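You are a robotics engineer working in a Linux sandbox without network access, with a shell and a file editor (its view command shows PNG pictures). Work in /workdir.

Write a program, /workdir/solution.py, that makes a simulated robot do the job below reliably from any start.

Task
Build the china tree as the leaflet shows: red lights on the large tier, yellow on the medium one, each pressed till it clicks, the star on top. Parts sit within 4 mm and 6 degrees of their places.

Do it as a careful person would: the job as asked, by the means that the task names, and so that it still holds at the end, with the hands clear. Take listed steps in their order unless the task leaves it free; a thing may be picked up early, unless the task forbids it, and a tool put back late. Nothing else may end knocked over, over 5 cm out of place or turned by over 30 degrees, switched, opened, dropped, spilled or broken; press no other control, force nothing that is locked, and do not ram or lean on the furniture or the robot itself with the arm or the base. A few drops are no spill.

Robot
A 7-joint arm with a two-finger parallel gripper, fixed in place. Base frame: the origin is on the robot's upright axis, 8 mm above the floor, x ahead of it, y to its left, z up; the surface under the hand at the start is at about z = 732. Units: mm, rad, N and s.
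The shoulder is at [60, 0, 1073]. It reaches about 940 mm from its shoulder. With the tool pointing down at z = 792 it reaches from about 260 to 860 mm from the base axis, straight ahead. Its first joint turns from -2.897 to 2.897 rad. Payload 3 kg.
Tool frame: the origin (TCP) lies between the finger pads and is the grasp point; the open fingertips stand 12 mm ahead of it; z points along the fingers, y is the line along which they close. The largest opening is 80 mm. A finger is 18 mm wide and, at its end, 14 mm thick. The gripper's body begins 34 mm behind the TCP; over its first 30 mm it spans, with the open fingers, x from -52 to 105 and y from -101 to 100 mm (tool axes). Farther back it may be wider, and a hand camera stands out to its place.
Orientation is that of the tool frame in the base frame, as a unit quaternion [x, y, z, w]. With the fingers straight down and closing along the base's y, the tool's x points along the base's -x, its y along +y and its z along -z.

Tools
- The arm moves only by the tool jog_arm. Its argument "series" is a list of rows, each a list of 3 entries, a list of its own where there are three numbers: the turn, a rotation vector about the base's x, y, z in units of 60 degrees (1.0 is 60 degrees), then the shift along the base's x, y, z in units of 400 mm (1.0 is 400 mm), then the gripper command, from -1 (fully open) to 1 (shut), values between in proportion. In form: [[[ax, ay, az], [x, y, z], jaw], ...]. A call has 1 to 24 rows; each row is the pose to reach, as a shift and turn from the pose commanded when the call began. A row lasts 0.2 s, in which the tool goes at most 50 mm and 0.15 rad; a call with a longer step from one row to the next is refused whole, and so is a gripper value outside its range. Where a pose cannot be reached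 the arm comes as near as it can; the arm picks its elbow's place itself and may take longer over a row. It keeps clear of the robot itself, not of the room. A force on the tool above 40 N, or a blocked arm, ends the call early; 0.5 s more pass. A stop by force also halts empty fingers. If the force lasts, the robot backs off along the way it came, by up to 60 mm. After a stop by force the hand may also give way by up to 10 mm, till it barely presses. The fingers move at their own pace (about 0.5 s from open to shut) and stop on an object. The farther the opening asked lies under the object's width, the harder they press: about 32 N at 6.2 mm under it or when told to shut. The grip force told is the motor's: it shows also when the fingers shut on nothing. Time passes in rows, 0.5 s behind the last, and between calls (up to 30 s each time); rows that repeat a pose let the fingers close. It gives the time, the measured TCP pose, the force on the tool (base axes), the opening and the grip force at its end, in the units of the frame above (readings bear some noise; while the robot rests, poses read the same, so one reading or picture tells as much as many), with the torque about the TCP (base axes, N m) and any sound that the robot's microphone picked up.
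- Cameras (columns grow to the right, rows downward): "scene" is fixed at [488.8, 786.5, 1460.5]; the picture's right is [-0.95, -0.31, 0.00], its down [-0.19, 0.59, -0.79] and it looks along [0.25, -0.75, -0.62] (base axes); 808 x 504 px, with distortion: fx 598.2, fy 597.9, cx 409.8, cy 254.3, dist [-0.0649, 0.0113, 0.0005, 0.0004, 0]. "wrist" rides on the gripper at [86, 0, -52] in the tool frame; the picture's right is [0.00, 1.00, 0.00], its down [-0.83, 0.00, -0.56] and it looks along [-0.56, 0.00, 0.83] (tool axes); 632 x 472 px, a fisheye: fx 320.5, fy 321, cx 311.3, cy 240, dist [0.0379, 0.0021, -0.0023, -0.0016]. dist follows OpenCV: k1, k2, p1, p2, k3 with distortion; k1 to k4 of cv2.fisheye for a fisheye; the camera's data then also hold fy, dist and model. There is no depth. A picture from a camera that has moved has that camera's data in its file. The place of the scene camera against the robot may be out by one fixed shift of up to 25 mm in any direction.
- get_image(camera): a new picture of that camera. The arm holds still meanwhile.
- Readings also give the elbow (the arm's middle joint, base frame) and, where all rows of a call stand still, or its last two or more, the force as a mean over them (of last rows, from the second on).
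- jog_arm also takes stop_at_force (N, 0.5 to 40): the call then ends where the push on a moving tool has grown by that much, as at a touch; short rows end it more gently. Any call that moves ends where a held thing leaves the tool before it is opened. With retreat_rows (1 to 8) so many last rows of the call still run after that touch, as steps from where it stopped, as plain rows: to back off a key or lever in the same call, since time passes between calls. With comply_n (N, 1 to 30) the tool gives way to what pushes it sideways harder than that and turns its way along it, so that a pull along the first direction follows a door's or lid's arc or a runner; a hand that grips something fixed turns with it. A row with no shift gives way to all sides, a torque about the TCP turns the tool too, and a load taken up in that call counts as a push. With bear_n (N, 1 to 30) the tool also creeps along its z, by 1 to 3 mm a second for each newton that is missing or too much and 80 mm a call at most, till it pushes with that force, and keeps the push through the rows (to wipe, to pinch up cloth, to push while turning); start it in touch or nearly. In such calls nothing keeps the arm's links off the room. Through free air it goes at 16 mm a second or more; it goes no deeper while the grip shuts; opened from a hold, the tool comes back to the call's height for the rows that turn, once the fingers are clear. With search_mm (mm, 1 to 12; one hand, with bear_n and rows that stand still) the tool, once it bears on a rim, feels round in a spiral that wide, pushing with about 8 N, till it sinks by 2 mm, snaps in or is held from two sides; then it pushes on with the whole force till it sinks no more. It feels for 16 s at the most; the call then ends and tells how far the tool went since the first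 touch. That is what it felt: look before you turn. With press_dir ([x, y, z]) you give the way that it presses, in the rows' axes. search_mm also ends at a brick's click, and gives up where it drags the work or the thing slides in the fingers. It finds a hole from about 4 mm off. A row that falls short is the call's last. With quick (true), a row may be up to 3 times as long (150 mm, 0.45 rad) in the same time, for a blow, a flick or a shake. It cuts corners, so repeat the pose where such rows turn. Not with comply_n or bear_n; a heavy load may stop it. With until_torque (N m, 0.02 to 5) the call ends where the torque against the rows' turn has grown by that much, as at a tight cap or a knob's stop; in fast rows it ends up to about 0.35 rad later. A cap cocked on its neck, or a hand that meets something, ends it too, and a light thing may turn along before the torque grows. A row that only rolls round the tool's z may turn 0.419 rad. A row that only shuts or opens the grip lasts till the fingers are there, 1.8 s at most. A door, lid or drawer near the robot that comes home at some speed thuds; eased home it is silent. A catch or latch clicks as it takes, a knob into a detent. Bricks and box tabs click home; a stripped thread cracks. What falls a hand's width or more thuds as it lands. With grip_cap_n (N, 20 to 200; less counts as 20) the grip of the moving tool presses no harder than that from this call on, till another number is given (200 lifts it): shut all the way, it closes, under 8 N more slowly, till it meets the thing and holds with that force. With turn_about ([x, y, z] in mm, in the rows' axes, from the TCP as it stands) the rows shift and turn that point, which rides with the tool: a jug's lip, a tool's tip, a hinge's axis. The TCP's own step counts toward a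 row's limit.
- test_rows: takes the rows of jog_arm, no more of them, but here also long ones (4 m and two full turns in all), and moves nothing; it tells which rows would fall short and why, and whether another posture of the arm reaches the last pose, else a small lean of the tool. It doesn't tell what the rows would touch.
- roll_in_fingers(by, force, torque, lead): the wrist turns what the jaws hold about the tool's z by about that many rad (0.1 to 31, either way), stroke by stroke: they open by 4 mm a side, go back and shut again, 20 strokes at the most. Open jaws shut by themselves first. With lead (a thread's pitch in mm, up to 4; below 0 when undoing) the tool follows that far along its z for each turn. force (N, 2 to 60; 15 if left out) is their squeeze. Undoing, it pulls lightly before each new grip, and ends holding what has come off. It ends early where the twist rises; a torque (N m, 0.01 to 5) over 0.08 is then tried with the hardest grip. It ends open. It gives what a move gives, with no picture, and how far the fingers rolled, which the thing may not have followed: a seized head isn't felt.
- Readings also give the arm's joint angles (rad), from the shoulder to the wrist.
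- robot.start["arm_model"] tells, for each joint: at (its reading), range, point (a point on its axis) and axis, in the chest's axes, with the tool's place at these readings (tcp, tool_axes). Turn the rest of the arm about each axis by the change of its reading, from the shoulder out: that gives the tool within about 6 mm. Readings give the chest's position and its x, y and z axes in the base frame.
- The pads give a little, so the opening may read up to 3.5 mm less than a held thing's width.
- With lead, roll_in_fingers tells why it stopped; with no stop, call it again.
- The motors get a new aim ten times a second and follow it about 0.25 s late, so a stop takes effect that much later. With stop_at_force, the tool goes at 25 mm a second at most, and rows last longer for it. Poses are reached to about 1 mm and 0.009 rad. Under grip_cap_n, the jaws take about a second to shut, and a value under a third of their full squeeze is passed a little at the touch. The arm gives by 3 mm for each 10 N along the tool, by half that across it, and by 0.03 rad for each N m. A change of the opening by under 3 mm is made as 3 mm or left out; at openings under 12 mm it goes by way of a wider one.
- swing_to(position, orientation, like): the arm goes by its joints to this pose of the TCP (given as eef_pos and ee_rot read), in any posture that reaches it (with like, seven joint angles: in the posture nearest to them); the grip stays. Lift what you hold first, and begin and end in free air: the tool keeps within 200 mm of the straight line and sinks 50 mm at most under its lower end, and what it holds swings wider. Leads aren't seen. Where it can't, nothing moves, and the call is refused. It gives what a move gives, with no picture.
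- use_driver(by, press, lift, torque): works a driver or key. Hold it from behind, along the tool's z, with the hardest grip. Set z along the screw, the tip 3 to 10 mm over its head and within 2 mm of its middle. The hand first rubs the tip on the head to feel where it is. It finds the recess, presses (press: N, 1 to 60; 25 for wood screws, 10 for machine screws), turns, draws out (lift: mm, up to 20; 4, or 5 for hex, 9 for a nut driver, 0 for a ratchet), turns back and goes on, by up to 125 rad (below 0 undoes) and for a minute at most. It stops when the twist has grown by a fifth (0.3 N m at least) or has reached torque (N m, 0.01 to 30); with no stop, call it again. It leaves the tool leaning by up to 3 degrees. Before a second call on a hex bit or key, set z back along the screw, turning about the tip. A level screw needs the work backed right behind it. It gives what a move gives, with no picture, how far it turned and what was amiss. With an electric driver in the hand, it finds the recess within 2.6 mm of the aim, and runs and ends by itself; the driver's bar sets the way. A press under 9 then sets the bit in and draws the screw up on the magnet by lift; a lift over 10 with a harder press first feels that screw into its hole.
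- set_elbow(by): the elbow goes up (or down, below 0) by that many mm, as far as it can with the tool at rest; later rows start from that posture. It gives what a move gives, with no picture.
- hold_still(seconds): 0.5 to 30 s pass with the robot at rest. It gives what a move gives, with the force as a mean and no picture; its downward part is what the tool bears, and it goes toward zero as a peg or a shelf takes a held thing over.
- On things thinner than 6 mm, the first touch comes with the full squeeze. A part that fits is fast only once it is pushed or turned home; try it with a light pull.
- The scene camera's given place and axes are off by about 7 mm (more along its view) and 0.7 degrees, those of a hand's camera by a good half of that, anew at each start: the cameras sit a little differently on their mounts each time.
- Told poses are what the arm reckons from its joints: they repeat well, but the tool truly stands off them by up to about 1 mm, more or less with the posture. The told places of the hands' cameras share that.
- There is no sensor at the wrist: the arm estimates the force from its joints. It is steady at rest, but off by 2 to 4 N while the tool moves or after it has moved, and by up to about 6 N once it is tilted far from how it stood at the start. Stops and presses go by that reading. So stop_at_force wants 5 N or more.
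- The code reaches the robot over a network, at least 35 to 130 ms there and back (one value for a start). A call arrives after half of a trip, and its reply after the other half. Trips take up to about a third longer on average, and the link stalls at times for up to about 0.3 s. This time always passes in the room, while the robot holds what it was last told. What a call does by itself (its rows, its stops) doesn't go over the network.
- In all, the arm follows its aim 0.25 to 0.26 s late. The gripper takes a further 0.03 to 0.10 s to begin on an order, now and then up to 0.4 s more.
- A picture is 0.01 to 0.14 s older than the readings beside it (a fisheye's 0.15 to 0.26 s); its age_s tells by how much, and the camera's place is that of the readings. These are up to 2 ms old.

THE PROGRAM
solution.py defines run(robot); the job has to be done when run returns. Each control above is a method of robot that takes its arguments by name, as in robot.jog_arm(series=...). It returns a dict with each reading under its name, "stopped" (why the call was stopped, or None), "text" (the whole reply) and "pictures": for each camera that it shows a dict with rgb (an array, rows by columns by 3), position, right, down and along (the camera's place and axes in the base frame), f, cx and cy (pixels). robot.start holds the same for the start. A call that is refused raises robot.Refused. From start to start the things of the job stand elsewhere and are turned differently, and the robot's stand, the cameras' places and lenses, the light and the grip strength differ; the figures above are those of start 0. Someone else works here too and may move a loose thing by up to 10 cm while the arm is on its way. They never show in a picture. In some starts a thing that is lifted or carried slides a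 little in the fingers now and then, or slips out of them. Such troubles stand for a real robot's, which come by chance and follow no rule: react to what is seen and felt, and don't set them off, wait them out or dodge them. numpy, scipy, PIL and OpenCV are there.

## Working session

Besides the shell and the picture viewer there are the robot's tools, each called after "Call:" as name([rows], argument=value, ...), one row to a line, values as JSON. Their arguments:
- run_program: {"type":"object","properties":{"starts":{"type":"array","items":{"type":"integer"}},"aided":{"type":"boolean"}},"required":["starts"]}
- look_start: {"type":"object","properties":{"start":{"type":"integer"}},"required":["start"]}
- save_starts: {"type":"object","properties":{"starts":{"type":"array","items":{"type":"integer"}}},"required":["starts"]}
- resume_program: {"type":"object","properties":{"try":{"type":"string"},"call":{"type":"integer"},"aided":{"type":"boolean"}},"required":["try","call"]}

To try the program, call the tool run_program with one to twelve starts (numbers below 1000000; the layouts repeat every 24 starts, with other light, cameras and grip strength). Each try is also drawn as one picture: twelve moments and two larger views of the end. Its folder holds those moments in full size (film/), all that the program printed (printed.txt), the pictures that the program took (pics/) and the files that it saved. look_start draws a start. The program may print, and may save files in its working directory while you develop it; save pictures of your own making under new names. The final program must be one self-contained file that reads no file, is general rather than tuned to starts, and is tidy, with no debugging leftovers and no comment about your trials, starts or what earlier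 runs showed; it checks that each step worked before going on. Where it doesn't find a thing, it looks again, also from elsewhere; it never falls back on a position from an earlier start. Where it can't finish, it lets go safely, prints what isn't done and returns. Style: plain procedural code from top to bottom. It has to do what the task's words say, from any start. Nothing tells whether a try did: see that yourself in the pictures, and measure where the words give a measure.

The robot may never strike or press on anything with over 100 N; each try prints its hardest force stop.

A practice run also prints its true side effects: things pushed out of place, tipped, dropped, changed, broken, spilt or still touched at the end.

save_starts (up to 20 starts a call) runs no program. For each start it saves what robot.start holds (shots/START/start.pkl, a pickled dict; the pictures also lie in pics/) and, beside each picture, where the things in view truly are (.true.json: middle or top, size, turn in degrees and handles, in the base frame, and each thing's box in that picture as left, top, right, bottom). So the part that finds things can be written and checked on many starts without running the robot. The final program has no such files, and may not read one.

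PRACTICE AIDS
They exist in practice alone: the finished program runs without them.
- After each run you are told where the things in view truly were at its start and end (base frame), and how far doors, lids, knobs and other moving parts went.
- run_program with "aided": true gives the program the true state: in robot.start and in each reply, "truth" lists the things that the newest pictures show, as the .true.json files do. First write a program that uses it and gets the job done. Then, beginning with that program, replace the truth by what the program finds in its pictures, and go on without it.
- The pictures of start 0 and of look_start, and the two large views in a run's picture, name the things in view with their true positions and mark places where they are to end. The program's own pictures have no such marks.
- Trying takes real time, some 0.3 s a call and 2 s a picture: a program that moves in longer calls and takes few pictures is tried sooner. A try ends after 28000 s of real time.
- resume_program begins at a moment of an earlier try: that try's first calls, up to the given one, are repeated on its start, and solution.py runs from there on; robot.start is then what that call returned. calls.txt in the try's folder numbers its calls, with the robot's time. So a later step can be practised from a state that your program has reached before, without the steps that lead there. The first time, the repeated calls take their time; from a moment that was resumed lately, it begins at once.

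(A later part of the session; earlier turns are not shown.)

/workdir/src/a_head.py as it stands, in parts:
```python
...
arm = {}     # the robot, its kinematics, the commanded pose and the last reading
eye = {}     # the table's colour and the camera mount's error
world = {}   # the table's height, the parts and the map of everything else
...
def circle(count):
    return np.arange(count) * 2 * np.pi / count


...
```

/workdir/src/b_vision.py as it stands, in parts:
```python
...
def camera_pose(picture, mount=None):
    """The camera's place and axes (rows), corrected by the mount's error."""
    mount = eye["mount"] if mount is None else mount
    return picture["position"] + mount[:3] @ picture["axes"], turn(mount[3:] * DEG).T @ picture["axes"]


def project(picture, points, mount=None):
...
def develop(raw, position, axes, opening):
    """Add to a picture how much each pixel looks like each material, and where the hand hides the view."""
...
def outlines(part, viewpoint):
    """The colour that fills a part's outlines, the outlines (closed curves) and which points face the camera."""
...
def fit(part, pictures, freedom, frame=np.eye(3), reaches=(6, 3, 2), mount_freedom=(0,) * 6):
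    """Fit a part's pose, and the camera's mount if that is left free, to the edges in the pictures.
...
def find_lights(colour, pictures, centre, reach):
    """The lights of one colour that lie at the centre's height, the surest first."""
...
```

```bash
    index = np.flatnonzero(np.linalg.norm(positions - 207 * axes[:, :, 2] - arm["shoulder"], axis=1) < 810)
    if len(index):
        gap = hand_gap(positions[index], axes[index], opening, ignore)
        index, gap = index[gap > 0], gap[gap > 0]
    if not len(index):
        return []
    positions, axes, cost = positions[index], axes[index], np.broadcast_to(cost, len(axes))[index]
    below, reached = inverse(positions, axes)
    above, reached_above = inverse(positions + hover * UP, axes, below)
    good = reached & reached_above & (abs(above - below).max(1) < 0.7) & (arm_gap(below) > 0)
    good &= hand_gap(positions + hover * UP, axes, 80, ignore) > 0
    near = np.array(arm["reading"]["joint angles"]) if near is None else near
    low, high = arm["limits"]
    cost = (cost + 4 * ramp(gap, 10, 0) ** 2 + 3 * abs(below[:, 2]) + 3 * ramp(below[:, 3], 1.2, 0.8)
            + 2 * ramp(np.minimum(below - low, high - below)[:, 4:].min(1), 0.3, 0)
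            + abs(above - near) @ [0.1, 0.1, 0.1, 0.1, 0.3, 0.3, 0.2])
    return [{"pos": positions[i], "axes": axes[i], "hover": hover, "joints": above[i], "cost": cost[i], "index": index[i]}
            for i in np.argsort(cost) if good[i]]


def best(poses, purpose):
    if not poses:
        raise Trouble("no room or reach to " + purpose)
    return poses[0]


EOF
cat > src/d_move.py <<'EOF'
# ---------------------------------------------------------------- moving

def begin(robot):
    start, model = robot.start, robot.start["arm_model"]
    chest, origin = np.array(start["chest axes"], float), np.array(start["chest position"], float)
    limits = np.array(model["range"], float).T + [[0.12], [-0.12]]
    limits[0, 3] = 0.8
    for state in (arm, eye, world):
        state.clear()
    arm.update({"robot": robot, "reading": start, "opening": 80.0, "held": None, "limits": limits,
                "pivots": np.array(model["point"]) @ chest + origin, "joint axes": unit(np.array(model["axis"]) @ chest),
                "model angles": np.array(model["at"]), "model tcp": np.array(model["tcp"]) @ chest + origin,
                "model axes": Rotation.from_matrix((np.array(model["tool_axes"]) @ chest).T).as_matrix()})
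    arm["shoulder"] = arm["pivots"][0]
    arm["pos"], arm["axes"] = tool_pose()
    eye["mount"] = np.zeros(6)
    world.update({"table": TABLE_ABOUT, "lights": [], "stand offset": np.zeros(3)})


def tool_pose():
    return np.array(arm["reading"]["eef_pos"], float), Rotation.from_quat(arm["reading"]["ee_rot"]).as_matrix()


def note(reply):
    """Keep a reading, carry the held part along in the model, and notice when it is gone."""
    arm["reading"] = reply
    if arm["held"]:
        part, (position, axes) = arm["held"], tool_pose()
        part["pos"], part["axes"] = position + axes @ arm["held pos"], axes @ arm["held axes"]
        if reply["gripper_width"] < 0.3 * arm["held width"] or "left the tool" in (reply["stopped"] or ""):
            part["state"], arm["held"] = "loose", None
            arm["pos"], arm["axes"] = position, axes
            raise Trouble(f"the {part['kind']} part slipped out of the fingers")


def move(position, axes=None, opening=None, pace=40.0, force=None):
    """Go straight to a pose, pace mm a row. With a force, stop at a touch and tell whether there was one."""
    axes = arm["axes"] if axes is None else axes
    arm["opening"] = arm["opening"] if opening is None else opening
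    shift = position - arm["pos"]
    rotation = Rotation.from_matrix(axes @ arm["axes"].T).as_rotvec()
    count = int(np.clip(np.ceil(max(np.linalg.norm(shift) / pace, np.linalg.norm(rotation) / 0.1)), 1, 24))
    rows = [[(rotation * share / (60 * DEG)).tolist(), (shift * share / 400).tolist(), float(1 - arm["opening"] / 40)]
            for share in np.arange(1, count + 1) / count]
    reply = arm["robot"].jog_arm(series=rows, **({"stop_at_force": force} if force else {}))
    touched = "as was asked" in (reply["stopped"] or "")
    if touched:
        position = arm["pos"] + unit(shift) * (unit(shift) @ (reply["eef_pos"] - arm["pos"]))
    arm["pos"], arm["axes"] = np.array(position, float), axes
    note(reply)
    if reply["stopped"] and not touched or np.linalg.norm(reply["eef_pos"] - arm["pos"]) > 8:
        arm["pos"], arm["axes"] = tool_pose()
        raise Trouble(f"the hand was held up ({reply['stopped']})")
    return touched


def rise(by, **options):
    return move(arm["pos"] + by * UP, **options)


def set_opening(opening):
    move(arm["pos"], opening=opening)


def feel_down(height, beyond, force=6.0, slack=1.5):
    """Lower the tool gently till it touches, expecting that at this height; tell how far above it ends."""
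    for _ in range(4):
        before = arm["pos"][2]
        touched = rise(height - beyond - before, pace=3.0, force=force)
        if not touched or arm["pos"][2] < height + slack or before - arm["pos"][2] < 1:
            break
    return tool_pose()[0][2] - height


def held_points():
    part = arm["held"]
    if part["kind"] in PROFILE:
        points = (level(circle(24)) * np.linspace(0, PROFILE[part["kind"]][0][-1], 5)[:, None, None]).reshape(-1, 3)
    else:
        points = box_points([-5, 5], [-5, 5], [-STEM[part["kind"]], 8, 27])
    return points @ arm["held axes"].T + arm["held pos"]


def path_gap(joints):
    positions, axes, _, _ = forward(joints)
    gap = min(hand_gap(positions, axes, 80).min(), arm_gap(joints).min() + 10)
    lowest = held_points() if arm["held"] else finger_pieces(80)[0]
    points = positions[:, None] + np.concatenate([lowest, hand_points(80)[0]]) @ axes.transpose(0, 2, 1)
    return min(gap, distance_to_all(points[:, :len(lowest)]).min(), points[..., 2].min() - world["table"] - 10)


def travel(pose):
    """Go up as far as is needed, swing over, and come down to hover over the pose."""
    ends = np.array([arm["pos"], pose["pos"] + pose["hover"] * UP])
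    axes = np.array([arm["axes"], pose["axes"]])
    joints = np.array([arm["reading"]["joint angles"], pose["joints"]])
    for floor in world["table"] + np.arange(60, 480, 20):
        raised = np.maximum(ends, [-np.inf, -np.inf, floor])
        joints, reached = inverse(raised, axes, joints)
        raised[~reached] = forward(joints)[0][~reached]
        if path_gap(np.linspace(*joints, 40)) > 15:
            break
    else:
        raise Trouble("no free way for the arm")
    if raised[0, 2] > ends[0, 2] + 0.5:
        move(raised[0], pace=25)
    if not arm["held"] and arm["opening"] < 80:
        set_opening(80)
    reply = arm["robot"].swing_to(position=raised[1].tolist(), like=joints[1].tolist(),
                                  orientation=Rotation.from_matrix(axes[1]).as_quat().tolist())
    arm["pos"], arm["axes"] = raised[1], axes[1]
    note(reply)
    if reply["stopped"]:
        arm["pos"], arm["axes"] = tool_pose()
        raise Trouble(f"the arm was held up ({reply['stopped']})")
    if raised[1, 2] > ends[1, 2] + 0.5:
        move(ends[1], pace=25)


def take_picture():
    note(arm["robot"].hold_still(seconds=0.5))
    raw = arm["robot"].get_image(camera="wrist")["pictures"]["wrist"]
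    return develop(raw, *tool_pose(), arm["reading"]["gripper_width"])


def look_down_on(point, distance):
    """Take a picture of a point from as nearly above it as can be."""
    azimuth, tilt, farther = combinations(circle(12), np.array([-50, -36, -22, -8]) * DEG, [0, 50, 100])
    axes = tool_axes(azimuth, tilt)
    ahead = CAMERA + np.outer(distance + farther, [-np.sin(22 * DEG), 0, np.cos(22 * DEG)])
    positions = point - np.einsum("nij,nj->ni", axes, ahead)
    travel(best(rank(positions, axes, 8 * abs(tilt + 22 * DEG) + farther / 40, 80, 0), "look"))
    return take_picture()


def hold(part):
    position, axes = tool_pose()
    part["state"] = "held"
    arm.update({"held": part, "held pos": (part["pos"] - position) @ axes, "held axes": axes.T @ part["axes"],
                "held width": arm["reading"]["gripper_width"]})


def grasp(part, position, axes, opening, width, touch=False):
    """Come down from the hover, to a touch of the fingertips if asked, and shut on the part."""
    move(position + 35 * UP, axes, opening, pace=20)
    if feel_down(position[2], 3 if touch else 0) > 2.5:
        rise(30)
        raise Trouble(f"something is in the way at the {part['kind']} part")
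    if touch:
        part["pos"][2] += tool_pose()[0][2] - position[2]
        rise(1.0)
    set_opening(0)
    if not -4 < arm["reading"]["gripper_width"] - width < 2.5:
        set_opening(opening)
        rise(30)
        raise Trouble(f"the fingers missed the {part['kind']} part")
    hold(part)


def release(state, widen=12.0):
    arm["held"]["state"], arm["held"] = state, None
    set_opening(min(80, arm["reading"]["gripper_width"] + widen))


def tool_for(position, axes):
    """The tool pose(s) that bring the held part to the given pose(s)."""
    tool = axes @ arm["held axes"].T
    return position - tool @ arm["held pos"], tool


def peck(position, axes, depth, offsets, force=6.0, slack=2.0):
    """Lower the held part into a seat of this depth, trying one sideways offset after another."""
    for offset in offsets:
        move(position + offset + (depth + 4) * UP, axes, pace=20)
        if feel_down(position[2], 4, force, slack) < slack:
            return offset
        rise(max(position[2] + depth + 4 - arm["pos"][2], 4))
    raise Trouble(f"the {arm['held']['kind']} part does not go into its seat")


def search_pattern(along, across, azimuth=0.0):
    """Offsets in an ellipse with these half axes, the nearest first."""
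    row, column = combinations(np.arange(-4, 5), np.arange(-6, 7))
    offsets = 1.6 * np.stack([column + row % 2 / 2, row * 0.87, 0 * row], -1)
    size = np.hypot(offsets[:, 0] / along, offsets[:, 1] / across)
    return offsets[np.argsort(size)[:np.sum(size <= 1)]] @ turn_z(azimuth).T


EOF
cat > src/e_survey.py <<'EOF'
# ---------------------------------------------------------------- getting to know the table

def work_direction():
    """The heading from the shoulder to the green parts, by the fixed camera."""
    scene = arm["robot"].start["pictures"]["scene"]
    red, green, blue = np.moveaxis(cv2.blur(scene["rgb"], (5, 5)) + 4.0, -1, 0)
    rows, columns = np.nonzero((green > 1.25 * red) & (green > 1.15 * blue))
    rays = np.stack([(columns - scene["cx"]) / scene["f"], (rows - scene["cy"]) / scene["f"], np.ones(len(rows))], -1)
    rays = rays @ np.array([scene["right"], scene["down"], scene["along"]])
    rays = rays[rays[:, 2] < -0.1]
    spots = scene["position"] + rays * (world["table"] + 30 - scene["position"][2]) / rays[:, 2:] - arm["shoulder"]
    spots = spots[np.hypot(spots[:, 0], spots[:, 1]) < 950]
    if len(spots) < 200:
        return heading(arm["pos"] - arm["shoulder"])
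    return np.percentile(heading(spots), [2, 98]).mean()


def overview(stations):
    """Pictures from high over the table; a station is a distance and an angle from the work direction."""
    pictures = []
    for distance, angle in stations:
        azimuth = world["direction"] + angle * DEG
        position = arm["shoulder"] * [1, 1, 0] + distance * level(azimuth) + (world["table"] + 350) * UP
        poses = rank(position, tool_axes(np.array([azimuth + np.pi]), -0.55), 0, 80, 0)
        if poses:
            travel(poses[0])
            pictures.append(take_picture())
    return pictures


def find_large_parts(pictures):
    """Find the block and whatever china stands loose; tell what is not found."""
    missing = []
    for kind in ("block", *PROFILE):
        if kind not in world or world[kind]["state"] == "loose":
            part = find_shape(kind, pictures, world["centre"], 650)
            if part is None:
                missing.append(kind)
            elif kind not in world or apart(part["pos"], world[kind]["pos"]) > 8 or world[kind]["pos"][2] > part["pos"][2] + 8:
                view = [min(pictures, key=lambda p: apart(p["position"], part["pos"]))]
                set_pose(world.setdefault(kind, part), face_sockets(align(part, view), view))
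    return missing


def find_loose_lights(pictures):
    """Find the lights that lie about; tell the colours of which too few are found."""
    world["lights"] = [light for light in world["lights"] if light["state"] != "loose"]
    for colour in LIGHTS:
        lying = find_lights(colour, pictures, world["centre"] + LIGHT_RADIUS * UP, 750)
        world["lights"] += lying[:4 - len(lights_of(colour))]
    return [colour for colour in LIGHTS if len(lights_of(colour)) < 4]


def lights_of(colour, *states):
    return [light for light in world["lights"] if light["kind"] == colour and (light["state"] in states or not states)]


def set_pose(part, found):
    """Give a part a new pose, and take along what stands in it or is built with it."""
    state = "standing" if part["kind"] == "block" else "fitted" if part["state"] == "fitted" else None
    for other in all_parts():
        if other["state"] == state and other is not part:
            if other.get("holder") == part["kind"]:
                other["pos"] = on_part(found, (other["pos"] - part["pos"]) @ part["axes"])
                other["axes"] = found["axes"] @ part["axes"].T @ other["axes"]
            elif apart(found["pos"], part["pos"]) > 8:
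                other["pos"] = other["pos"] + (found["pos"] - part["pos"]) * [1, 1, 0]
    part["pos"], part["axes"] = found["pos"], found["axes"]


def measure(part, picture):
    """Measure the block, the plinth or a tier in a close picture; tell how far it is from where it was."""
    kind = part["kind"]
    freedom = {"plinth": (3, 3, 0, 0, 0, 0), "block": (3, 3, 3, 0, 0, 2)}.get(kind, (3, 3, 1, 0.5, 0.5, 3))
    found, _, quality = fit(part, [picture], freedom)
    if quality < (0.8 if kind == "block" else 0.7):
        upright = dict(part, axes=turn_z(yaw_of(part)))
        for rough in (upright, find_shape(kind, [picture], part["pos"], 120)):
            if rough:
                other, _, other_quality = fit(align(rough, [picture]), [picture], freedom)
                if other_quality > quality + 0.05:
                    found, quality = other, other_quality
    if quality < 0.55:
        raise Trouble(f"the {kind} part is not where it was")
    if part["state"] == "loose":
        found = face_sockets(found, [picture])
    elif kind in RIM_RADIUS:
        lobes = round((yaw_of(part) - yaw_of(found)) / (45 * DEG))
        found["axes"] = found["axes"] @ turn_z(lobes * 45 * DEG)
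    moved = apart(found["pos"], part["pos"])
    set_pose(part, found)
    return moved


def free_spots(room):
    """Places on the table, in easy reach, with this much room round them."""
    spots = level_grid(world["centre"], 600, 25).reshape(-1, 3)
    spots = spots[(abs(apart(spots, arm["shoulder"]) - 540) < 180) & (room_to_edge(spots) > max(room, 70))]
    return spots[distance_to_all(spots + 5 * UP) > room]


def touch_table():
    """Feel the table's height with the shut fingers, near the block."""
    spots = free_spots(50)
    spots = spots[np.argsort(apart(spots, world["block"]["pos"]))[:40]]
    axes = tool_axes(heading(spots - arm["shoulder"]) + np.pi, 0)
    pose = best(rank(spots + FINGERTIP * UP, axes, apart(spots, world["block"]["pos"]) / 100, 20, 60), "feel the table")
    travel(pose)
    rise(-25, opening=14, pace=8)
    above = feel_down(pose["pos"][2] - 35, 0)
    if above < 1.5:
        raise Trouble("the table is not felt")
    set_table(tool_pose()[0][2] - FINGERTIP)


def set_table(height):
    change = (height - world["table"]) * UP
    for part in all_parts():
        part["pos"] = part["pos"] + change
    world.update({"table": height, "centre": world["centre"] + change, "map corner": world["map corner"] + change})


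def calibrate():
    """Turn the hand over the block's holes to learn how the camera sits; see what stands in the holes."""
    block = world["block"]
    measure(block, look_down_on(block["pos"], 230))
    height, block["pos"][2] = block["pos"][2], world["table"]
    set_table(height)
    world["star"] = dict(new_part("star", on_part(block, STAR_HOLE), block["axes"], "standing"), holder="block")
    touch_table()
    position = on_part(block, BLOCK_HOLES.mean(0)) + 90 * UP
    pictures, places = [], []
    for azimuth in heading(position - arm["shoulder"]) + np.array([2.8, 0.8, -1.2]):
        travel(best(rank(position, tool_axes(np.array([azimuth]), 0), 0, 80, 0), "look at the block"))
        pictures.append(take_picture())
        measure(block, pictures[-1])
        places.append(block["pos"])
    equations = [np.hstack([np.eye(3), -picture["axes"].T]) for picture in pictures] + [[[0, 0, 9, 0, 0, 0]]]
    answer = np.linalg.lstsq(np.concatenate(equations), np.append(places, 9 * world["table"]), rcond=None)[0]
    eye["mount"][:3] += answer[3:]
    found, eye["mount"], quality = fit(dict(block, pos=answer[:3]), pictures, (3, 3, 0, 0.1, 0.1, 2),
                                       mount_freedom=(4, 4, 4, 0.5, 0.5, 0.5))
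    if quality < 0.7 or np.linalg.norm(eye["mount"][:3]) > 22:
        eye["mount"] = np.zeros(6)
        raise Trouble("the views of the block do not agree")
    set_pose(block, found)
    find_standing_lights(pictures)


def find_standing_lights(pictures):
    world["lights"] = [light for light in world["lights"] if light["state"] != "standing"]
    for hole in on_part(world["block"], BLOCK_HOLES):
        for colour in LIGHTS:
            if stands_in(colour, pictures, hole):
                world["lights"].append(dict(new_part(colour, hole, np.eye(3), "standing"), holder="block"))


def survey():
    """Look over the whole table, and farther afield if something is missing."""
    if "direction" not in world:
        world["direction"] = work_direction()
        world["centre"] = arm["shoulder"] * [1, 1, 0] + 620 * level(world["direction"]) + world["table"] * UP
        world.update({"map corner": world["centre"], "room map": np.arange(-150.0, 300, 10).reshape(1, 1, -1)})
    pictures = []
    for stations in ([(500, 0), (500, -30), (720, -22), (720, 0), (720, 22), (500, 30)],
                     [(650, 48), (480, 65), (420, 15), (420, -15), (480, -65), (650, -48), (800, -12), (800, 12)]):
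        pictures += overview(stations)
        missing = find_large_parts(pictures)
        if "block" in missing:
            continue
        if not eye["mount"].any():
            map_room(pictures)
            calibrate()
            missing = find_large_parts(pictures)
        map_room(pictures)
        missing += find_loose_lights(pictures)
        if not missing:
            return
    if not eye["mount"].any() or any(kind not in world for kind in PROFILE):
        raise Trouble("not found: " + ", ".join(missing))


EOF
cat > src/f_job.py <<'EOF'
# ---------------------------------------------------------------- the plinth and the tiers

def plan_china(part, targets):
    """A grasp on the part's neck with which it can be put at one of the targets (position, axes)."""
    width, height = NECK[part["kind"]]
    azimuth, tilt = combinations(circle(24), np.array([-40, -32, -24, -16, -8, 0, 8, 16]) * DEG)
    grasps = rank(on_part(part, np.outer(height + 5 * abs(tilt), UP)), part["axes"] @ tool_axes(azimuth, tilt),
                  4 * abs(tilt) + 4 * np.maximum(tilt, 0), width + 20, 70, [part])
    positions, axes = (np.array(column) for column in zip(*targets))
    plans = []
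    for pick in grasps[:12]:
        tools = axes @ part["axes"].T @ pick["axes"]
        places = rank(positions + axes @ part["axes"].T @ (pick["pos"] - part["pos"]), tools, 0, width + 20, 70,
                      [part], pick["joints"])
        plans += [(pick, place) for place in places[:1]]
    plans.sort(key=lambda plan: plan[0]["cost"] + 2 * plan[1]["cost"])
    return best(plans, f"move the {part['kind']} part")


def take_china(part, targets):
    """Take the plinth or a tier by its neck, and give the planned pose for putting it down."""
    for _ in range(4):
        pick, place = plan_china(part, targets)
        travel(pick)
        before = dict(part)
        moved = measure(part, take_picture())
        turned = wrap(yaw_of(part) - yaw_of(before))
        if moved < 10 and abs(turned) < 10 * DEG:
            width = NECK[part["kind"]][0]
            grasp(part, pick["pos"] + part["pos"] - before["pos"], pick["axes"], width + 20, width)
            arm["held pos"][1] = 0
            return place
    raise Trouble(f"the {part['kind']} part does not stay put")


def place_plinth():
    """Draw the plinth a little nearer if it stands at the end of the arm's reach."""
    plinth = world["plinth"]
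    measure(plinth, look_down_on(plinth["pos"], 230))
    too_far = min(apart(plinth["pos"], arm["shoulder"]) - 715, 42 - plinth.get("drawn", 0))
    inward = unit((arm["shoulder"] - plinth["pos"]) * [1, 1, 0])
    for shift in np.arange(too_far, 12, -8):
        for angle in np.array([0, 20, -20, 40, -40]) * DEG:
            target = plinth["pos"] + shift * turn_z(angle) @ inward
            if distance_to_all(target + 74 * level(circle(60)) + 8 * UP, [plinth]).min() > 8:
                take_china(plinth, [(target, plinth["axes"])])
                plinth["drawn"] = 42
                position, _ = tool_for(target, plinth["axes"])
                rise(6)
                move(position + 6 * UP, pace=10)
                feel_down(position[2], 3, 9)
                return release("loose", 20)


def seat_of(kind):
    """Where a tier belongs: position, yaw, and the turn after which it looks the same."""
    below = world[RESTS_ON[kind]]
    yaw = heading(below["pos"] - arm["shoulder"]) if kind == "large" else yaw_of(below)
    return below["pos"] + SEAT_HEIGHT[kind] * UP, yaw + 45 * DEG, (45 if kind == "small" else 90) * DEG


def is_seated(kind):
    tier, (position, yaw, period) = world[kind], seat_of(kind)
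    in_line = kind == "large" or abs(wrap(yaw_of(tier) - yaw, period)) < 3.5 * DEG
    return np.linalg.norm(tier["pos"] - position) < 3.5 and lean_of(tier) < 3 * DEG and in_line


def seat_tier(kind, yaws=None):
    """Put a tier on the part below it, or lift it and put it back if it sits badly or is to be turned."""
    tier, below = world[kind], world[RESTS_ON[kind]]
    for _ in range(3):
        if tier["state"] == "loose":
            measure(below, look_down_on(below["pos"], 230))
        position, yaw, period = seat_of(kind)
        targets = [(position, turn_z(angle)) for angle in (yaw + np.arange(0, 6.28, period) if yaws is None else yaws)]
        place = take_china(tier, targets)
        lights = [light for light in world["lights"] if light["state"] == "fitted" and light["holder"] == kind]
        in_tier = [(light["pos"] - tier["pos"]) @ tier["axes"] for light in lights]
        depth = PROFILE[below["kind"]][1][0] - SEAT_HEIGHT[kind]
        travel(dict(place, hover=depth + 18))
        found, _, quality = fit(tier, [take_picture()], (3, 3, 3, 2, 2, 3), reaches=(14, 6, 3, 2))
        if quality > 0.55:
            tier.update(found)
            hold(tier)
        peck(*tool_for(*targets[place["index"]]), depth, search_pattern(3.5, 3.5), force=9)
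        release("fitted", 20)
        below["state"] = "fitted"
        for light, local in zip(lights, in_tier):
            light["pos"] = on_part(tier, local)
        rise(70, pace=25)
        set_opening(80)
        measure(tier, take_picture())
        if is_seated(kind):
            return
    raise Trouble(f"the {kind} tier does not sit well")


# ---------------------------------------------------------------- the lights

def light_grasps(light):
    """Ways to take a lying light, as arrays: position, axes, cost and whether it is taken end to end.
    The first way is the one that leans over its tip."""
    tilts = np.array([0, -45, -35, -25, -12, 12, 24]) * DEG
    ways = [(0, -PICK_LEAN, 13, 0)]
    ways += [(quarter, tilt, along, 0) for quarter in (0, 2) for tilt in tilts for along in (7, 2, 12)]
    ways += [(quarter, tilt, 8.5, aside) for quarter in (1, 3) for tilt in tilts for aside in (0, -4, 4)]
    quarter, tilt, along, aside = np.array(ways).T
    axis = light["axes"][:, 2]
    azimuth = heading(axis) + quarter * np.pi / 2
    height = FINGERTIP * np.cos(tilt) + 9 * abs(np.sin(tilt)) - LIGHT_RADIUS
    back = aside - 3 * np.sin(tilt)
    back[0] = 0
    positions = light["pos"] + np.outer(along, axis) + back[:, None] * level(azimuth) + np.outer(height, UP)
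    endwise = quarter % 2 == 1
    return positions, tool_axes(azimuth, tilt), abs(tilt) + abs(along - 7) / 5 + abs(aside) / 3 + 5 * endwise, endwise


def leaning_grasp(light):
    positions, axes, _, _ = light_grasps(light)
    return [pose for pose in rank(positions[:1], axes[:1], 0, 22, 85, [light]) if pose["cost"] < 5]


def refind(light, picture):
    """Find a lying light again in a close picture; tell whether it still lies as it did."""
    others = [middle_of(other) for other in lights_of(light["kind"]) if other is not light]
    found = [new for new in find_lights(light["kind"], [picture], middle_of(light), 140)
             if all(apart(middle_of(new), other) > 8 for other in others)]
    if not found:
        raise Trouble(f"a {light['kind']} light is not where it was")
    new = min(found, key=lambda new: apart(middle_of(new), middle_of(light)))
    same = apart(middle_of(new), middle_of(light)) < 4 and new["axes"][:, 2] @ light["axes"][:, 2] > np.cos(8 * DEG)
    light.update(pos=new["pos"], axes=new["axes"])
    return same


def plan_laying(light, position, axes):
    """Where to lay a light, held by the tool at this pose, so that it is easy to take with a leaning hand."""
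    block, spots = world["block"], free_spots(42)
    cost = (apart(spots, block["pos"]) / 300 + 3 * ramp(distance_to(block, spots), 130, 60)
            + 3 * ramp(apart(spots, world["plinth"]["pos"]), 260, 140) + 2 * ramp(room_to_edge(spots), 160, 70))
    index, yaw = combinations(np.argsort(cost)[:30], circle(12))
    laid_axes = turn_z(yaw) @ turn([0, np.pi / 2, 0])
    laid = spots[index] + LIGHT_RADIUS * UP - 8.5 * level(yaw)
    over, leaning, _, _ = light_grasps(new_part(light["kind"], np.zeros(3), turn([0, np.pi / 2, 0])))
    wrists = laid + 130 * level(yaw)
    cost = cost[index] + 3 * ramp(apart(wrists, world["plinth"]["pos"]), 260, 160)
    picks = rank(laid + turn_z(yaw) @ over[0], turn_z(yaw) @ leaning[0], cost, 40, 85, [light])[:60]
    chosen = [pick["index"] for pick in picks]
    if not chosen:
        return []
    axis = light["axes"][:, 2]
    flatten = turn(np.arcsin(axis[2]) * unit(np.cross(UP, axis)))
    turns = turn_z(yaw[chosen] - heading(axis)) @ flatten
    return rank(laid[chosen] + turns @ (position - light["pos"]), turns @ axes, [pick["cost"] for pick in picks],
                50, 45, [light])


def lay_down(light):
    pose = best(plan_laying(light, *tool_pose()), "lay a light down")
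    travel(pose)
    move(pose["pos"] + 14 * UP, pace=20)
    feel_down(pose["pos"][2], 3)
    release("loose")
    light["pos"][2] = world["table"] + LIGHT_RADIUS
    rise(20, pace=10)


def move_aside(light):
    """Take a light whichever way it can be taken, and lay it in the open."""
    for _ in range(4):
        positions, axes, cost, endwise = light_grasps(light)
        ways = []
        for group, opening, extra in ((~endwise, 24, 0), (~endwise, 17, 1.5), (endwise, 46, 0)):
            ways += [dict(pose, index=np.flatnonzero(group)[pose["index"]], opening=opening)
                     for pose in rank(positions[group], axes[group], cost[group] + extra, opening, 85, [light])]
        pose = best(sorted(ways, key=lambda way: way["cost"]), f"take a {light['kind']} light")
        travel(pose)
        if refind(light, take_picture()):
            positions, axes, _, _ = light_grasps(light)
            way = pose["index"]
            grasp(light, positions[way], axes[way], pose["opening"], 37 if endwise[way] else 12.4, touch=True)
            return lay_down(light)
    raise Trouble(f"a {light['kind']} light does not stay put")


def clear_round_plinth():
    """Take away the lights that the growing tree would cover or shut in."""
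    for colour in LIGHTS:
        for light in lights_of(colour, "loose"):
            offset = middle_of(light) - world["plinth"]["pos"]
            outward = unit((world["plinth"]["pos"] - arm["shoulder"]) * [1, 1, 0])
            if apart(offset, outward * np.clip(offset @ outward, 0, 200)) < 175:
                move_aside(light)


def plan_standing(light):
    """Poses in which a light, taken with the leaning hand, stands upright in a free hole of the block."""
    standing = [other["pos"] for other in world["lights"] if other["state"] == "standing"]
    holes = [i for i, hole in enumerate(on_part(world["block"], BLOCK_HOLES)) if all(apart(hole, s) > 10 for s in standing)]
    hole, azimuth = combinations(holes, yaw_of(world["block"]) + circle(36))
    positions = on_part(world["block"], BLOCK_HOLES[hole]) - 8.7 * level(azimuth) + 15.2 * UP
    poses = rank(positions, tool_axes(azimuth, np.full(len(hole), np.pi / 2 - PICK_LEAN)), 0, 22, 80,
                 [light, world["block"]], np.array([0, 0, 0, 2, 0, 0.7, -0.8]))
    camera = box_points([85, 98, 112], [-14, 0, 14], [-51])
    return [dict(pose, hole=hole[pose["index"]], azimuth=azimuth[pose["index"]]) for pose in poses
            if distance_to(world["block"], camera @ pose["axes"].T + pose["pos"]).min() > 8]


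def check_held(part, picture):
    """Measure a held light across the camera's view; tell how far its end is from where it should be."""
    end = on_part(part, -STEM[part["kind"]] * UP)
    sideways = tool_pose()[1][:, 1]
    across = unit(np.cross(end - camera_pose(picture)[0], sideways))
    frame = np.stack([sideways, across, np.cross(sideways, across)], 1)
    found, _, quality = fit(part, [picture], (1, 2, 0, 0, 0, 2), frame, reaches=(10, 4, 2))
    shift = on_part(found, -STEM[part["kind"]] * UP) - end
    part["pos"] = part["pos"] + shift
    hold(part)
    return abs(shift @ across) if quality > 0.3 else np.inf


def stand_up(light):
    """Take a lying light with the hand leaning over its tip, turn it upright and leave it in the block."""
    for _ in range(8):
        if not plan_standing(light):
            lying = [other for other in world["lights"] if other["state"] == "loose" and other is not light]
            move_aside(best(sorted(lying, key=lambda other: apart(other["pos"], world["block"]["pos"])), "use the block"))
        elif not leaning_grasp(light):
            move_aside(light)
        else:
            travel(leaning_grasp(light)[0])
            if refind(light, take_picture()):
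                break
    else:
        raise Trouble(f"a {light['kind']} light cannot be taken")
    positions, axes, _, _ = light_grasps(light)
    grasp(light, positions[0], axes[0], 22, 12.4, touch=True)
    for _ in range(3):
        pose = best(plan_standing(light), "stand a light in the block")
        travel(pose)
        picture = take_picture()
        if measure(world["block"], picture) < 5:
            break
    check_held(light, picture)
    hole = on_part(world["block"], BLOCK_HOLES[pose["hole"]])
    position = tool_pose()[0] + hole + 2.2 * UP - light["pos"]
    facing = turn_z(pose["azimuth"])
    offsets = facing @ world["stand offset"] + search_pattern(5, 1.7, pose["azimuth"])
    world["stand offset"] = peck(position, pose["axes"], 8, offsets, slack=3.5) @ facing
    release("standing", 9)
    light.update(pos=hole, axes=np.eye(3), holder="block")
    rise(30, pace=10)


def take_from_block(part, height, tilt, azimuths, width):
    """Take a standing light or the star from above, this far over its shoulder."""
    block = world["block"]
    for _ in range(3):
        axes = tool_axes(yaw_of(block) + azimuths, np.full(len(azimuths), tilt))
        pose = best(rank(part["pos"] + height * UP, axes, 0, width + 10, 70, [part]), "reach into the block")
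        travel(pose)
        picture = take_picture()
        if measure(block, picture) < 5:
            break
    if not stands_in(part["kind"], [picture], part["pos"]):
        part["state"] = "loose"
        raise Trouble(f"the {part['kind']} part does not stand in the block")
    if part["kind"] in LIGHTS:
        raised = fit(part, [picture], (0, 0, 3, 1, 1, 0), reaches=(8, 3, 2))[0]["pos"][2] - part["pos"][2]
        part["pos"] = part["pos"] + (raised if raised > 1 else 0) * UP
    grasp(part, part["pos"] + height * UP, pose["axes"], width + 10, width)
    rise(18, pace=8)


def socket_poses(kind):
    """Poses for pressing a light into a tier's free sockets, with the hand's body just over the collar."""
    tier = world[kind]
    height, tilt, sides = PRESS[kind]
    fitted = [light["pos"] for light in world["lights"] if light["state"] == "fitted"]
    free = [i for i, hole in enumerate(on_part(tier, sockets(kind))) if all(apart(hole, f) > 15 for f in fitted)]
    socket, side = combinations(free, sides)
    holes = on_part(tier, sockets(kind)[socket])
    axes = tool_axes(heading(tier["pos"] - holes) + side, np.full(len(side), tilt))
    poses = rank(holes + height * UP, axes, 0, 18, 35, [tier])
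    return [dict(pose, socket=socket[pose["index"]]) for pose in poses]


def press_in(light, kind):
    """Press the held light into a free socket till it clicks."""
    tier = world[kind]
    for _ in range(3):
        pose = best(socket_poses(kind), "reach a socket")
        travel(pose)
        picture = take_picture()
        if measure(tier, picture) < 5:
            break
    for offset in search_pattern(3.3, 1.7, heading(pose["axes"][:, 0]))[:7]:
        if check_held(light, picture) > 2.5:
            raise Trouble("a light has slid in the fingers")
        hole = on_part(tier, sockets(kind)[pose["socket"]])
        position = tool_pose()[0] + hole - light["pos"] + offset
        move(position + 14 * UP, pace=10)
        move(position - 6 * UP, pace=1.5, force=15)
        if "snap" in str(arm["reading"].get("heard")):
            release("fitted", 6)
            light.update(pos=hole, axes=np.eye(3), holder=kind)
            rise(25, pace=8)
            return
        rise(position[2] + 30 - arm["pos"][2], pace=5)
        picture = take_picture()
        measure(tier, picture)
    raise Trouble(f"a {light['kind']} light does not click")


def fit_lights(colour, kind):
    while len(lights_of(colour, "fitted")) < 4:
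        if not socket_poses(kind):
            seat_tier(kind, [yaw_of(world[kind]) + np.pi])
        if not lights_of(colour, "standing"):
            lying = sorted(lights_of(colour, "loose"), key=lambda light: apart(light["pos"], world["block"]["pos"]))
            if not lying:
                raise Trouble(f"a {colour} light is missing")
            stand_up(lying[0])
        light = lights_of(colour, "standing")[0]
        take_from_block(light, *PRESS[kind][:2], circle(24), 12.4)
        press_in(light, kind)


# ---------------------------------------------------------------- the star

def star_poses(tilts):
    top = world["small"]["pos"] + SEAT_HEIGHT["star"] * UP
    azimuth, tilt = combinations(yaw_of(world["medium"]) + circle(4), tilts)
    poses = rank(top + STAR_GRIP * UP, tool_axes(azimuth, tilt), 4 * abs(tilt), 20, 35, [world["star"]])
    return [dict(pose, tilt=tilt[pose["index"]]) for pose in poses]


def fit_star():
    star, small = world["star"], world["small"]
    tilt = best(star_poses(np.array([0, -10, -20]) * DEG), "reach the top")["tilt"]
    take_from_block(star, STAR_GRIP, tilt, circle(2), 7.5)
    pose = best(star_poses([tilt]), "reach the top")
    travel(pose)
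    measure(small, take_picture())
    position = tool_pose()[0] + small["pos"] + SEAT_HEIGHT["star"] * UP - star["pos"]
    peck(position, pose["axes"], STEM["star"], search_pattern(5, 1.7, heading(pose["axes"][:, 0])), force=12)
    release("fitted")
    rise(60, pace=15)


# ---------------------------------------------------------------- the job

def put_away():
    """Set down whatever is in the hand."""
    part = arm["held"]
    if part and part["kind"] in LIGHTS:
        lay_down(part)
    elif part:
        raise Trouble("cannot put away")


def attempt(name, step, *arguments):
    """Do a step; after trouble, empty the hand, look over the table again and go on with it."""
    for tries in range(4):
        try:
            if tries:
                put_away()
                if step is not survey:
                    survey()
            step(*arguments)
            return True
        except (Trouble, arm["robot"].Refused) as trouble:
            print(f"{name}: {trouble}")
    return False


def run(robot):
    begin(robot)
    steps = [("finding the parts", survey),
             ("clearing round the plinth", clear_round_plinth),
             ("the plinth", place_plinth),
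             ("the large tier", seat_tier, "large"),
             ("the red lights", fit_lights, "red", "large"),
             ("the medium tier", seat_tier, "medium"),
             ("the yellow lights", fit_lights, "yellow", "medium"),
             ("the small tier", seat_tier, "small"),
             ("the star", fit_star)]
    while steps and attempt(*steps[0]):
        steps.pop(0)
    print("Not done: " + ", ".join(step[0] for step in steps) if steps else "The tree is built.")
EOF
python - <<'EOF'
s=open('/workdir/src/a_head.py').read()
s=s.replace('''# The hand camera's nominal place in the tool frame.
CAMERA = np.array([86.0, 0.0, -52.0])
''','''RESTS_ON = {"large": "plinth", "medium": "large", "small": "medium"}
TABLE_ABOUT = 738.0

# The hand, and how it holds things.
CAMERA = np.array([86.0, 0.0, -52.0])
FINGERTIP = 12.3
PICK_LEAN = 50 * DEG
STAR_GRIP = 31.0
PRESS = {  # grip height over the light's shoulder, tilt, and the camera's bearings from the tier's middle
    "large": (20.3, 0.0, (np.pi / 2, -np.pi / 2)),
    "medium": (18.5, -13 * DEG, (0.0,)),
}
''').replace('20.0])\n\nRESTS_ON','20.0])\nRESTS_ON')
open('/workdir/src/a_head.py','w').write(s)
EOF
cat > dev/debug.py <<'EOF'


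# ======== development instrumentation (not part of the final program)
import time as _time, pickle as _pickle, traceback as _tb, builtins as _b
np.set_printoptions(precision=1, suppress=True, linewidth=200)
_D = {'depth': 0, 'calls': 0, 'pics': [], 'truth': None}
def _log(*a):
    with open('log.txt', 'a') as f: _b.print(f"{_D['calls']:4d} " + ' ' * _D['depth'] + ' '.join(str(x) for x in a), file=f)
def _fmt(v):
    if isinstance(v, dict) and 'kind' in v: return f"{v['kind']}@{v['pos']}/{(heading(v['axes'][:,2]) if lean_of(v)>1 else yaw_of(v))/DEG:.1f}/{lean_of(v)/DEG:.1f}"
    if isinstance(v, dict) and 'joints' in v: return f"pose{v['pos']} q{v['joints']} c{v['cost']:.1f}"
    if isinstance(v, dict) or callable(v): return ''
    if isinstance(v, float): return f'{v:.2f}'
    if isinstance(v, np.ndarray): return str(v) if v.size <= 7 and v.ndim < 2 else ''
    if isinstance(v, list) and v and isinstance(v[0], dict): return f'<{len(v)}>'
    return str(v)[:60]
def _wrap(name, enter=True):
    f = globals()[name]
    def g(*a, **k):
        s = name + ' ' + ' '.join(_fmt(x) for x in a)
        if enter: _log(s)
        _D['depth'] += 1
        try: r = f(*a, **k)
        except Exception as e:
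            _D['depth'] -= 1
            if not getattr(e, 'seen', 0): _log('!!', s, repr(e)); e.seen = 1
            raise
        _D['depth'] -= 1
        if not enter:
            x = ''
            if name in ('measure', 'refind', 'check_held'): s = name + ' ' + _fmt(a[0]); x = f"q{_D.get('q', 0):.2f} " + _true(a[0])
            _log(s, '->', _fmt(r), x)
        return r
    globals()[name] = g
def _true(part):
    T = [t for t in _D['truth'] or [] if part['kind'] in t['name']]
    if not T: return ''
    c = on_part(part, {'plinth': 43.5, 'large': 39, 'medium': 37, 'small': 42, 'block': 10, 'star': 20.5}.get(part['kind'], 8.5) * UP)
    t = min(T, key=lambda t: np.linalg.norm(t['centre'] - c))
    return f"true{t['centre'] - c} y{t['yaw']} t{t['tilt']}"
for _n in 'survey calibrate clear_round_plinth place_plinth seat_tier fit_lights fit_star move_aside lay_down stand_up take_from_block press_in put_away take_china drag_out stand_star inspect'.split():
    if _n in globals(): _wrap(_n)
for _n in 'measure refind check_held feel_down peck travel set_table find_large_parts find_loose_lights is_seated'.split(): _wrap(_n, False)
_fit = fit
def fit(*a, **k):
    r = _fit(*a, **k); _D['q'] = r[2]; return r
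class _Robot:
    def __init__(s, r): s.r = r; s.start = r.start; s.Refused = r.Refused
    def __getattr__(s, n):
        def f(**k):
            r = getattr(s.r, n)(**k); _D['calls'] += 1
            if n == 'get_image':
                _D['truth'] = r.get('truth'); c = dict(r['pictures'][k['camera']]); p, R = tool_pose()
                c.update(tag=f"c{_D['calls']}", p=p, R=R, w=arm['reading']['gripper_width'], truth=r.get('truth'), eye=_pickle.loads(_pickle.dumps(eye)),
                         world=_pickle.loads(_pickle.dumps({k: v for k, v in world.items() if not k.endswith(' map')})))
                _D['pics'].append(c); _log('pic', len(_D['pics']) - 1)
            elif r.get('heard') or r['stopped'] and (k.get('stop_at_force', 0) > 9 or 'asked' not in r['stopped']):
                _log('*', r.get('heard'), (r['stopped'] or '')[:30], r['eef_pos'], r['wrist_force'], r['gripper_width'])
            return r
        return f
_run = run
def run(robot):
    t = _time.time()
    try: _run(_Robot(robot))
    except Exception: _log(_tb.format_exc()); print(_tb.format_exc()[-600:])
    _log('end', _time.time() - t, _time.process_time(), eye['mount'])
    _pickle.dump(_D['pics'], open('pics.pkl', 'wb'))
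    _pickle.dump((world, eye, {k: v for k, v in arm.items() if k != 'robot'}), open('state.pkl', 'wb'))
EOF
cat > mk.sh <<'EOF'
#!/bin/bash
cd /workdir; cat src/*.py > solution.py; [ "$1" = final ] || cat dev/debug.py >> solution.py; python -c "import ast;ast.parse(open('solution.py').read())"
EOF
chmod +x mk.sh; ./mk.sh; wc solution.py; df -h /workdir | tail -1
```

```text
 1406  8066 66961 solution.py
/dev/vda        252G  2.0G   80G   3% /
```

Call:
run_program(starts=[0], aided=true)

```text
start 0: the program ran to its end; ended at 228 s after 164 calls; force stops 0; side effects: none; picture: runs/016_start0/film.png
truly, at the start (base frame, mm): china tree plinth middle [677.0, 57.0, 776.0], turned -90.0 degrees; large tree tier middle [680.0, 318.0, 771.0], turned 12.0 degrees; medium tree tier middle [701.0, -122.0, 769.0], turned -89.0 degrees; small tree tier middle [680.0, -352.0, 774.0], turned -41.0 degrees; tree star middle [542.0, -241.0, 773.0], turned -95.0 degrees; red tree light middle [512.0, -334.0, 738.0], turned 40.0 degrees; red tree light middle [868.0, -222.0, 738.0], turned 155.0 degrees; red tree light middle [406.0, -123.0, 738.0], turned -153.0 degrees; red tree light middle [537.0, 87.0, 738.0], turned 133.0 degrees; yellow tree light middle [824.0, 62.0, 738.0], turned -166.0 degrees; yellow tree light middle [472.0, 16.0, 738.0], turned -60.0 degrees; yellow tree light middle [558.0, 146.0, 738.0], turned -128.0 degrees; yellow tree light middle [443.0, -277.0, 738.0], turned 172.0 degrees; drilled teak block middle [549.0, -159.0, 742.0], turned -95.0 degrees
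truly, at the end (base frame, mm): china tree plinth middle [677.0, 57.0, 776.0], turned -90.0 degrees; large tree tier middle [680.0, 318.0, 771.0], turned 12.0 degrees; medium tree tier middle [701.0, -122.0, 769.0], turned -89.0 degrees; small tree tier middle [680.0, -352.0, 774.0], turned -41.0 degrees; tree star middle [542.0, -241.0, 773.0], turned -95.0 degrees; red tree light middle [512.0, -334.0, 738.0], turned 40.0 degrees; red tree light middle [868.0, -222.0, 738.0], turned 155.0 degrees; red tree light middle [406.0, -123.0, 738.0], turned -153.0 degrees; red tree light middle [517.0, 135.0, 739.0], turned 42.0 degrees; yellow tree light middle [510.0, -407.0, 738.0], turned 0.0 degrees; yellow tree light middle [472.0, 16.0, 738.0], turned -60.0 degrees; yellow tree light middle [456.0, 239.0, 738.0], turned -60.0 degrees; yellow tree light middle [443.0, -277.0, 738.0], turned 172.0 degrees; drilled teak block middle [549.0, -159.0, 742.0], turned -95.0 degrees; china tree leaflet middle [977.0, 254.0, 865.0], turned -93.0 degrees
clearing round the plinth: the fingers missed the red part
the plinth: the plinth part is not where it was
the plinth: the plinth part is not where it was
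the plinth: the plinth part is not where it was
the plinth: the plinth part is not where it was
Not done: the plinth, the large tier, the red lights, the medium tier, the yellow lights, the small tier, the star
```

```bash
cd /workdir; grep -v -e travel -e ' pic ' runs/016_start0/log.txt | cut -c1-170 | head -60; grep -B1 -e '!!' -e refind runs/016_start0/log.txt | grep ' pic '; tail -1 runs/016_start0/log.txt
```

```text
   0 survey 
  18  find_large_parts <6> -> [] 
  18  calibrate 
  21   measure block@[ 549.3 -155.7  735.3]/-94.6/0.0 -> 3.31 q1.00 true[-0.3 -3.3 -3.3] y-95.0 t0
  21   set_table 735.32 -> None 
  25   feel_down 712.62 0 -> 31.98 
  25   set_table 732.30 -> None 
  30   measure block@[ 549.2 -156.2  735.8]/-94.6/0.0 -> 0.49 q1.00 true[-0.2 -2.8 -3.8] y-95.0 t0
  33   measure block@[ 550.2 -160.3  735.8]/-94.6/0.0 -> 4.21 q1.00 true[-1.2  1.3 -3.8] y-95.0 t0
  36   measure block@[ 545.8 -159.5  736.1]/-94.6/0.0 -> 4.48 q1.00 true[ 3.2  0.5 -4.1] y-95.0 t0
  36  find_large_parts <6> -> [] 
  36  find_loose_lights <6> -> [] 
  36 clear_round_plinth 
  36  move_aside red@[542.5  81.1 738.5]/132.0/90.0
  39   refind red@[542.5  78.8 738.5]/132.0/90.0 -> True q1.00 true[ 0.2  1.9 -0.5] y133.0 t90
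  41   feel_down 744.60 3 -> -0.20 
  45  !! move_aside red@[542.5  81.1 738.5]/132.0/90.0 Trouble('the fingers missed the red part')
  45 put_away 
  45 survey 
  65  find_large_parts <6> -> [] 
  65  find_loose_lights <6> -> [] 
  65 clear_round_plinth 
  65  move_aside yellow@[831.6  63.6 738.5]/-168.0/90.0
  68   refind yellow@[831.6  62.9 738.5]/-168.0/90.0 -> True q1.00 true[ 0.7  0.9 -0.5] y-166.0 t90
  70   feel_down 746.20 3 -> -0.10 
  72   lay_down yellow@[831.6  62.9 738.4]/-168.0/90.0
  77    feel_down 747.30 3 -> 1.40 
  79  move_aside yellow@[563.8 152.6 738.5]/-128.0/90.0
  85   refind yellow@[563.  151.8 738.5]/-128.0/90.0 -> True q1.00 true[ 0.2  0.9 -0.5] y-128.0 t90
  87   feel_down 744.60 3 -> -0.20 
  89   lay_down yellow@[563.  151.8 738.3]/-128.0/90.0
  94    feel_down 745.70 3 -> -0.40 
  96 place_plinth 
 101  !! measure plinth@[674.5  54.4 732.3]/0.0/0.0  Trouble('the plinth part is not where it was')
 101 put_away 
 101 survey 
 119  find_large_parts <6> -> [] 
 119  find_loose_lights <6> -> [] 
 119 place_plinth 
 122  !! measure plinth@[674.5  54.4 732.3]/0.0/0.0  Trouble('the plinth part is not where it was')
 122 put_away 
 122 survey 
 140  find_large_parts <6> -> [] 
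 140  find_loose_lights <6> -> [] 
 140 place_plinth 
 143  !! measure plinth@[674.5  54.4 732.3]/0.0/0.0  Trouble('the plinth part is not where it was')
 143 put_away 
 143 survey 
 161  find_large_parts <6> -> [] 
 161  find_loose_lights <6> -> [] 
 161 place_plinth 
 164  !! measure plinth@[674.5  54.4 732.3]/0.0/0.0  Trouble('the plinth part is not where it was')
 164 end 127.5784637928009 22.994210114 [ 3.7 -2.2  2.6  0.1 -0.4  0.3]
  39   pic 10
  68   pic 17
  85   pic 18
 101  pic 19
 122  pic 26
 143  pic 33
 164  pic 40
 164 end 127.5784637928009 22.994210114 [ 3.7 -2.2  2.6  0.1 -0.4  0.3]
```

```bash
cd /workdir; sed -n 37,46p runs/016_start0/calls.txt | cut -c1-200; cat > dev/load.py <<'EOF'
import glob,pickle,time,sys
for _f in sorted(glob.glob('/workdir/src/*.py')): exec(open(_f).read())
np.set_printoptions(precision=2,suppress=True,linewidth=170)
def load(d):
    global P
    P=pickle.load(open(f'runs/{d}/pics.pkl','rb')); w,e,a=pickle.load(open(f'runs/{d}/state.pkl','rb'))
    world.clear();world.update(w);eye.update(e);arm.update(a); return P
def at(i):
    c=P[i]; world.update(pickle.loads(pickle.dumps(c['world']))); eye.update(c['eye']); arm['reading']=dict(arm['reading'],eef_pos=c['p'],ee_rot=Rotation.from_matrix(c['R']).as_quat(),gripper_width=c['w']); return develop(c,c['p'],c['R'],c['w'])
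def draw(pic,parts=(),sc=2,crop=None,chan=None,pts=None):
    im=pic['rgb'][:,:,::-1].copy() if chan is None else np.dstack([(pic[chan]*255).clip(0,255).astype(np.uint8)]*3)
    im=cv2.resize(im,None,fx=sc,fy=sc,interpolation=cv2.INTER_CUBIC)
    L=[] if pts is None else [pts]
    for p in parts:
        _,cu,f=outlines(p,camera_pose(pic)[0]); L.append(cu[f])
    for X in L:
        for u in project(pic,X): cv2.circle(im,tuple(((u+.5)*sc-.5).round().astype(int)),1,(255,255,0),-1)
    if crop: im=im[int(crop[1]*sc):int(crop[3]*sc),int(crop[0]*sc):int(crop[2]*sc)]
    return im
def save(ims,nc=None):
    nc=nc or len(ims); h=max(i.shape[0] for i in ims); w=max(i.shape[1] for i in ims); ims=[np.pad(i,((0,h-i.shape[0]),(0,w-i.shape[1]),(0,0))) for i in ims]
    while len(ims)%nc: ims.append(ims[0]*0)
    cv2.imwrite('v/s.png',np.vstack([np.hstack(ims[k:k+nc]) for k in range(0,len(ims),nc)]))
EOF
python - <<'EOF'
exec(open('/workdir/dev/load.py').read())
load('016_start0'); p=at(10); l=find_lights('red',[p],np.array([537,87,738.5]),50)[0]
a=draw(p,[l],4,(250,130,370,250)); b=draw(p,[l],4,(250,130,370,250),'red')
p=at(19); f=fit(world['plinth'],[p],(3,3,0,0,0,0)); print(f[2],f[0]['pos'])
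save([a,b,draw(p,[f[0]],2,(180,50,420,290)),draw(p,[f[0]],2,(180,50,420,290),'white')])
EOF
```

```text
37 56.6 s swing_to
38 57.7 s hold_still
39 57.7 s get_image
40 59.8 s jog_arm
41 63.2 s jog_arm
42 64.0 s jog_arm
43 65.0 s jog_arm
44 66.0 s jog_arm
45 66.7 s jog_arm
46 67.5 s jog_arm
0.4 [676.01  57.28 732.3 ]
```

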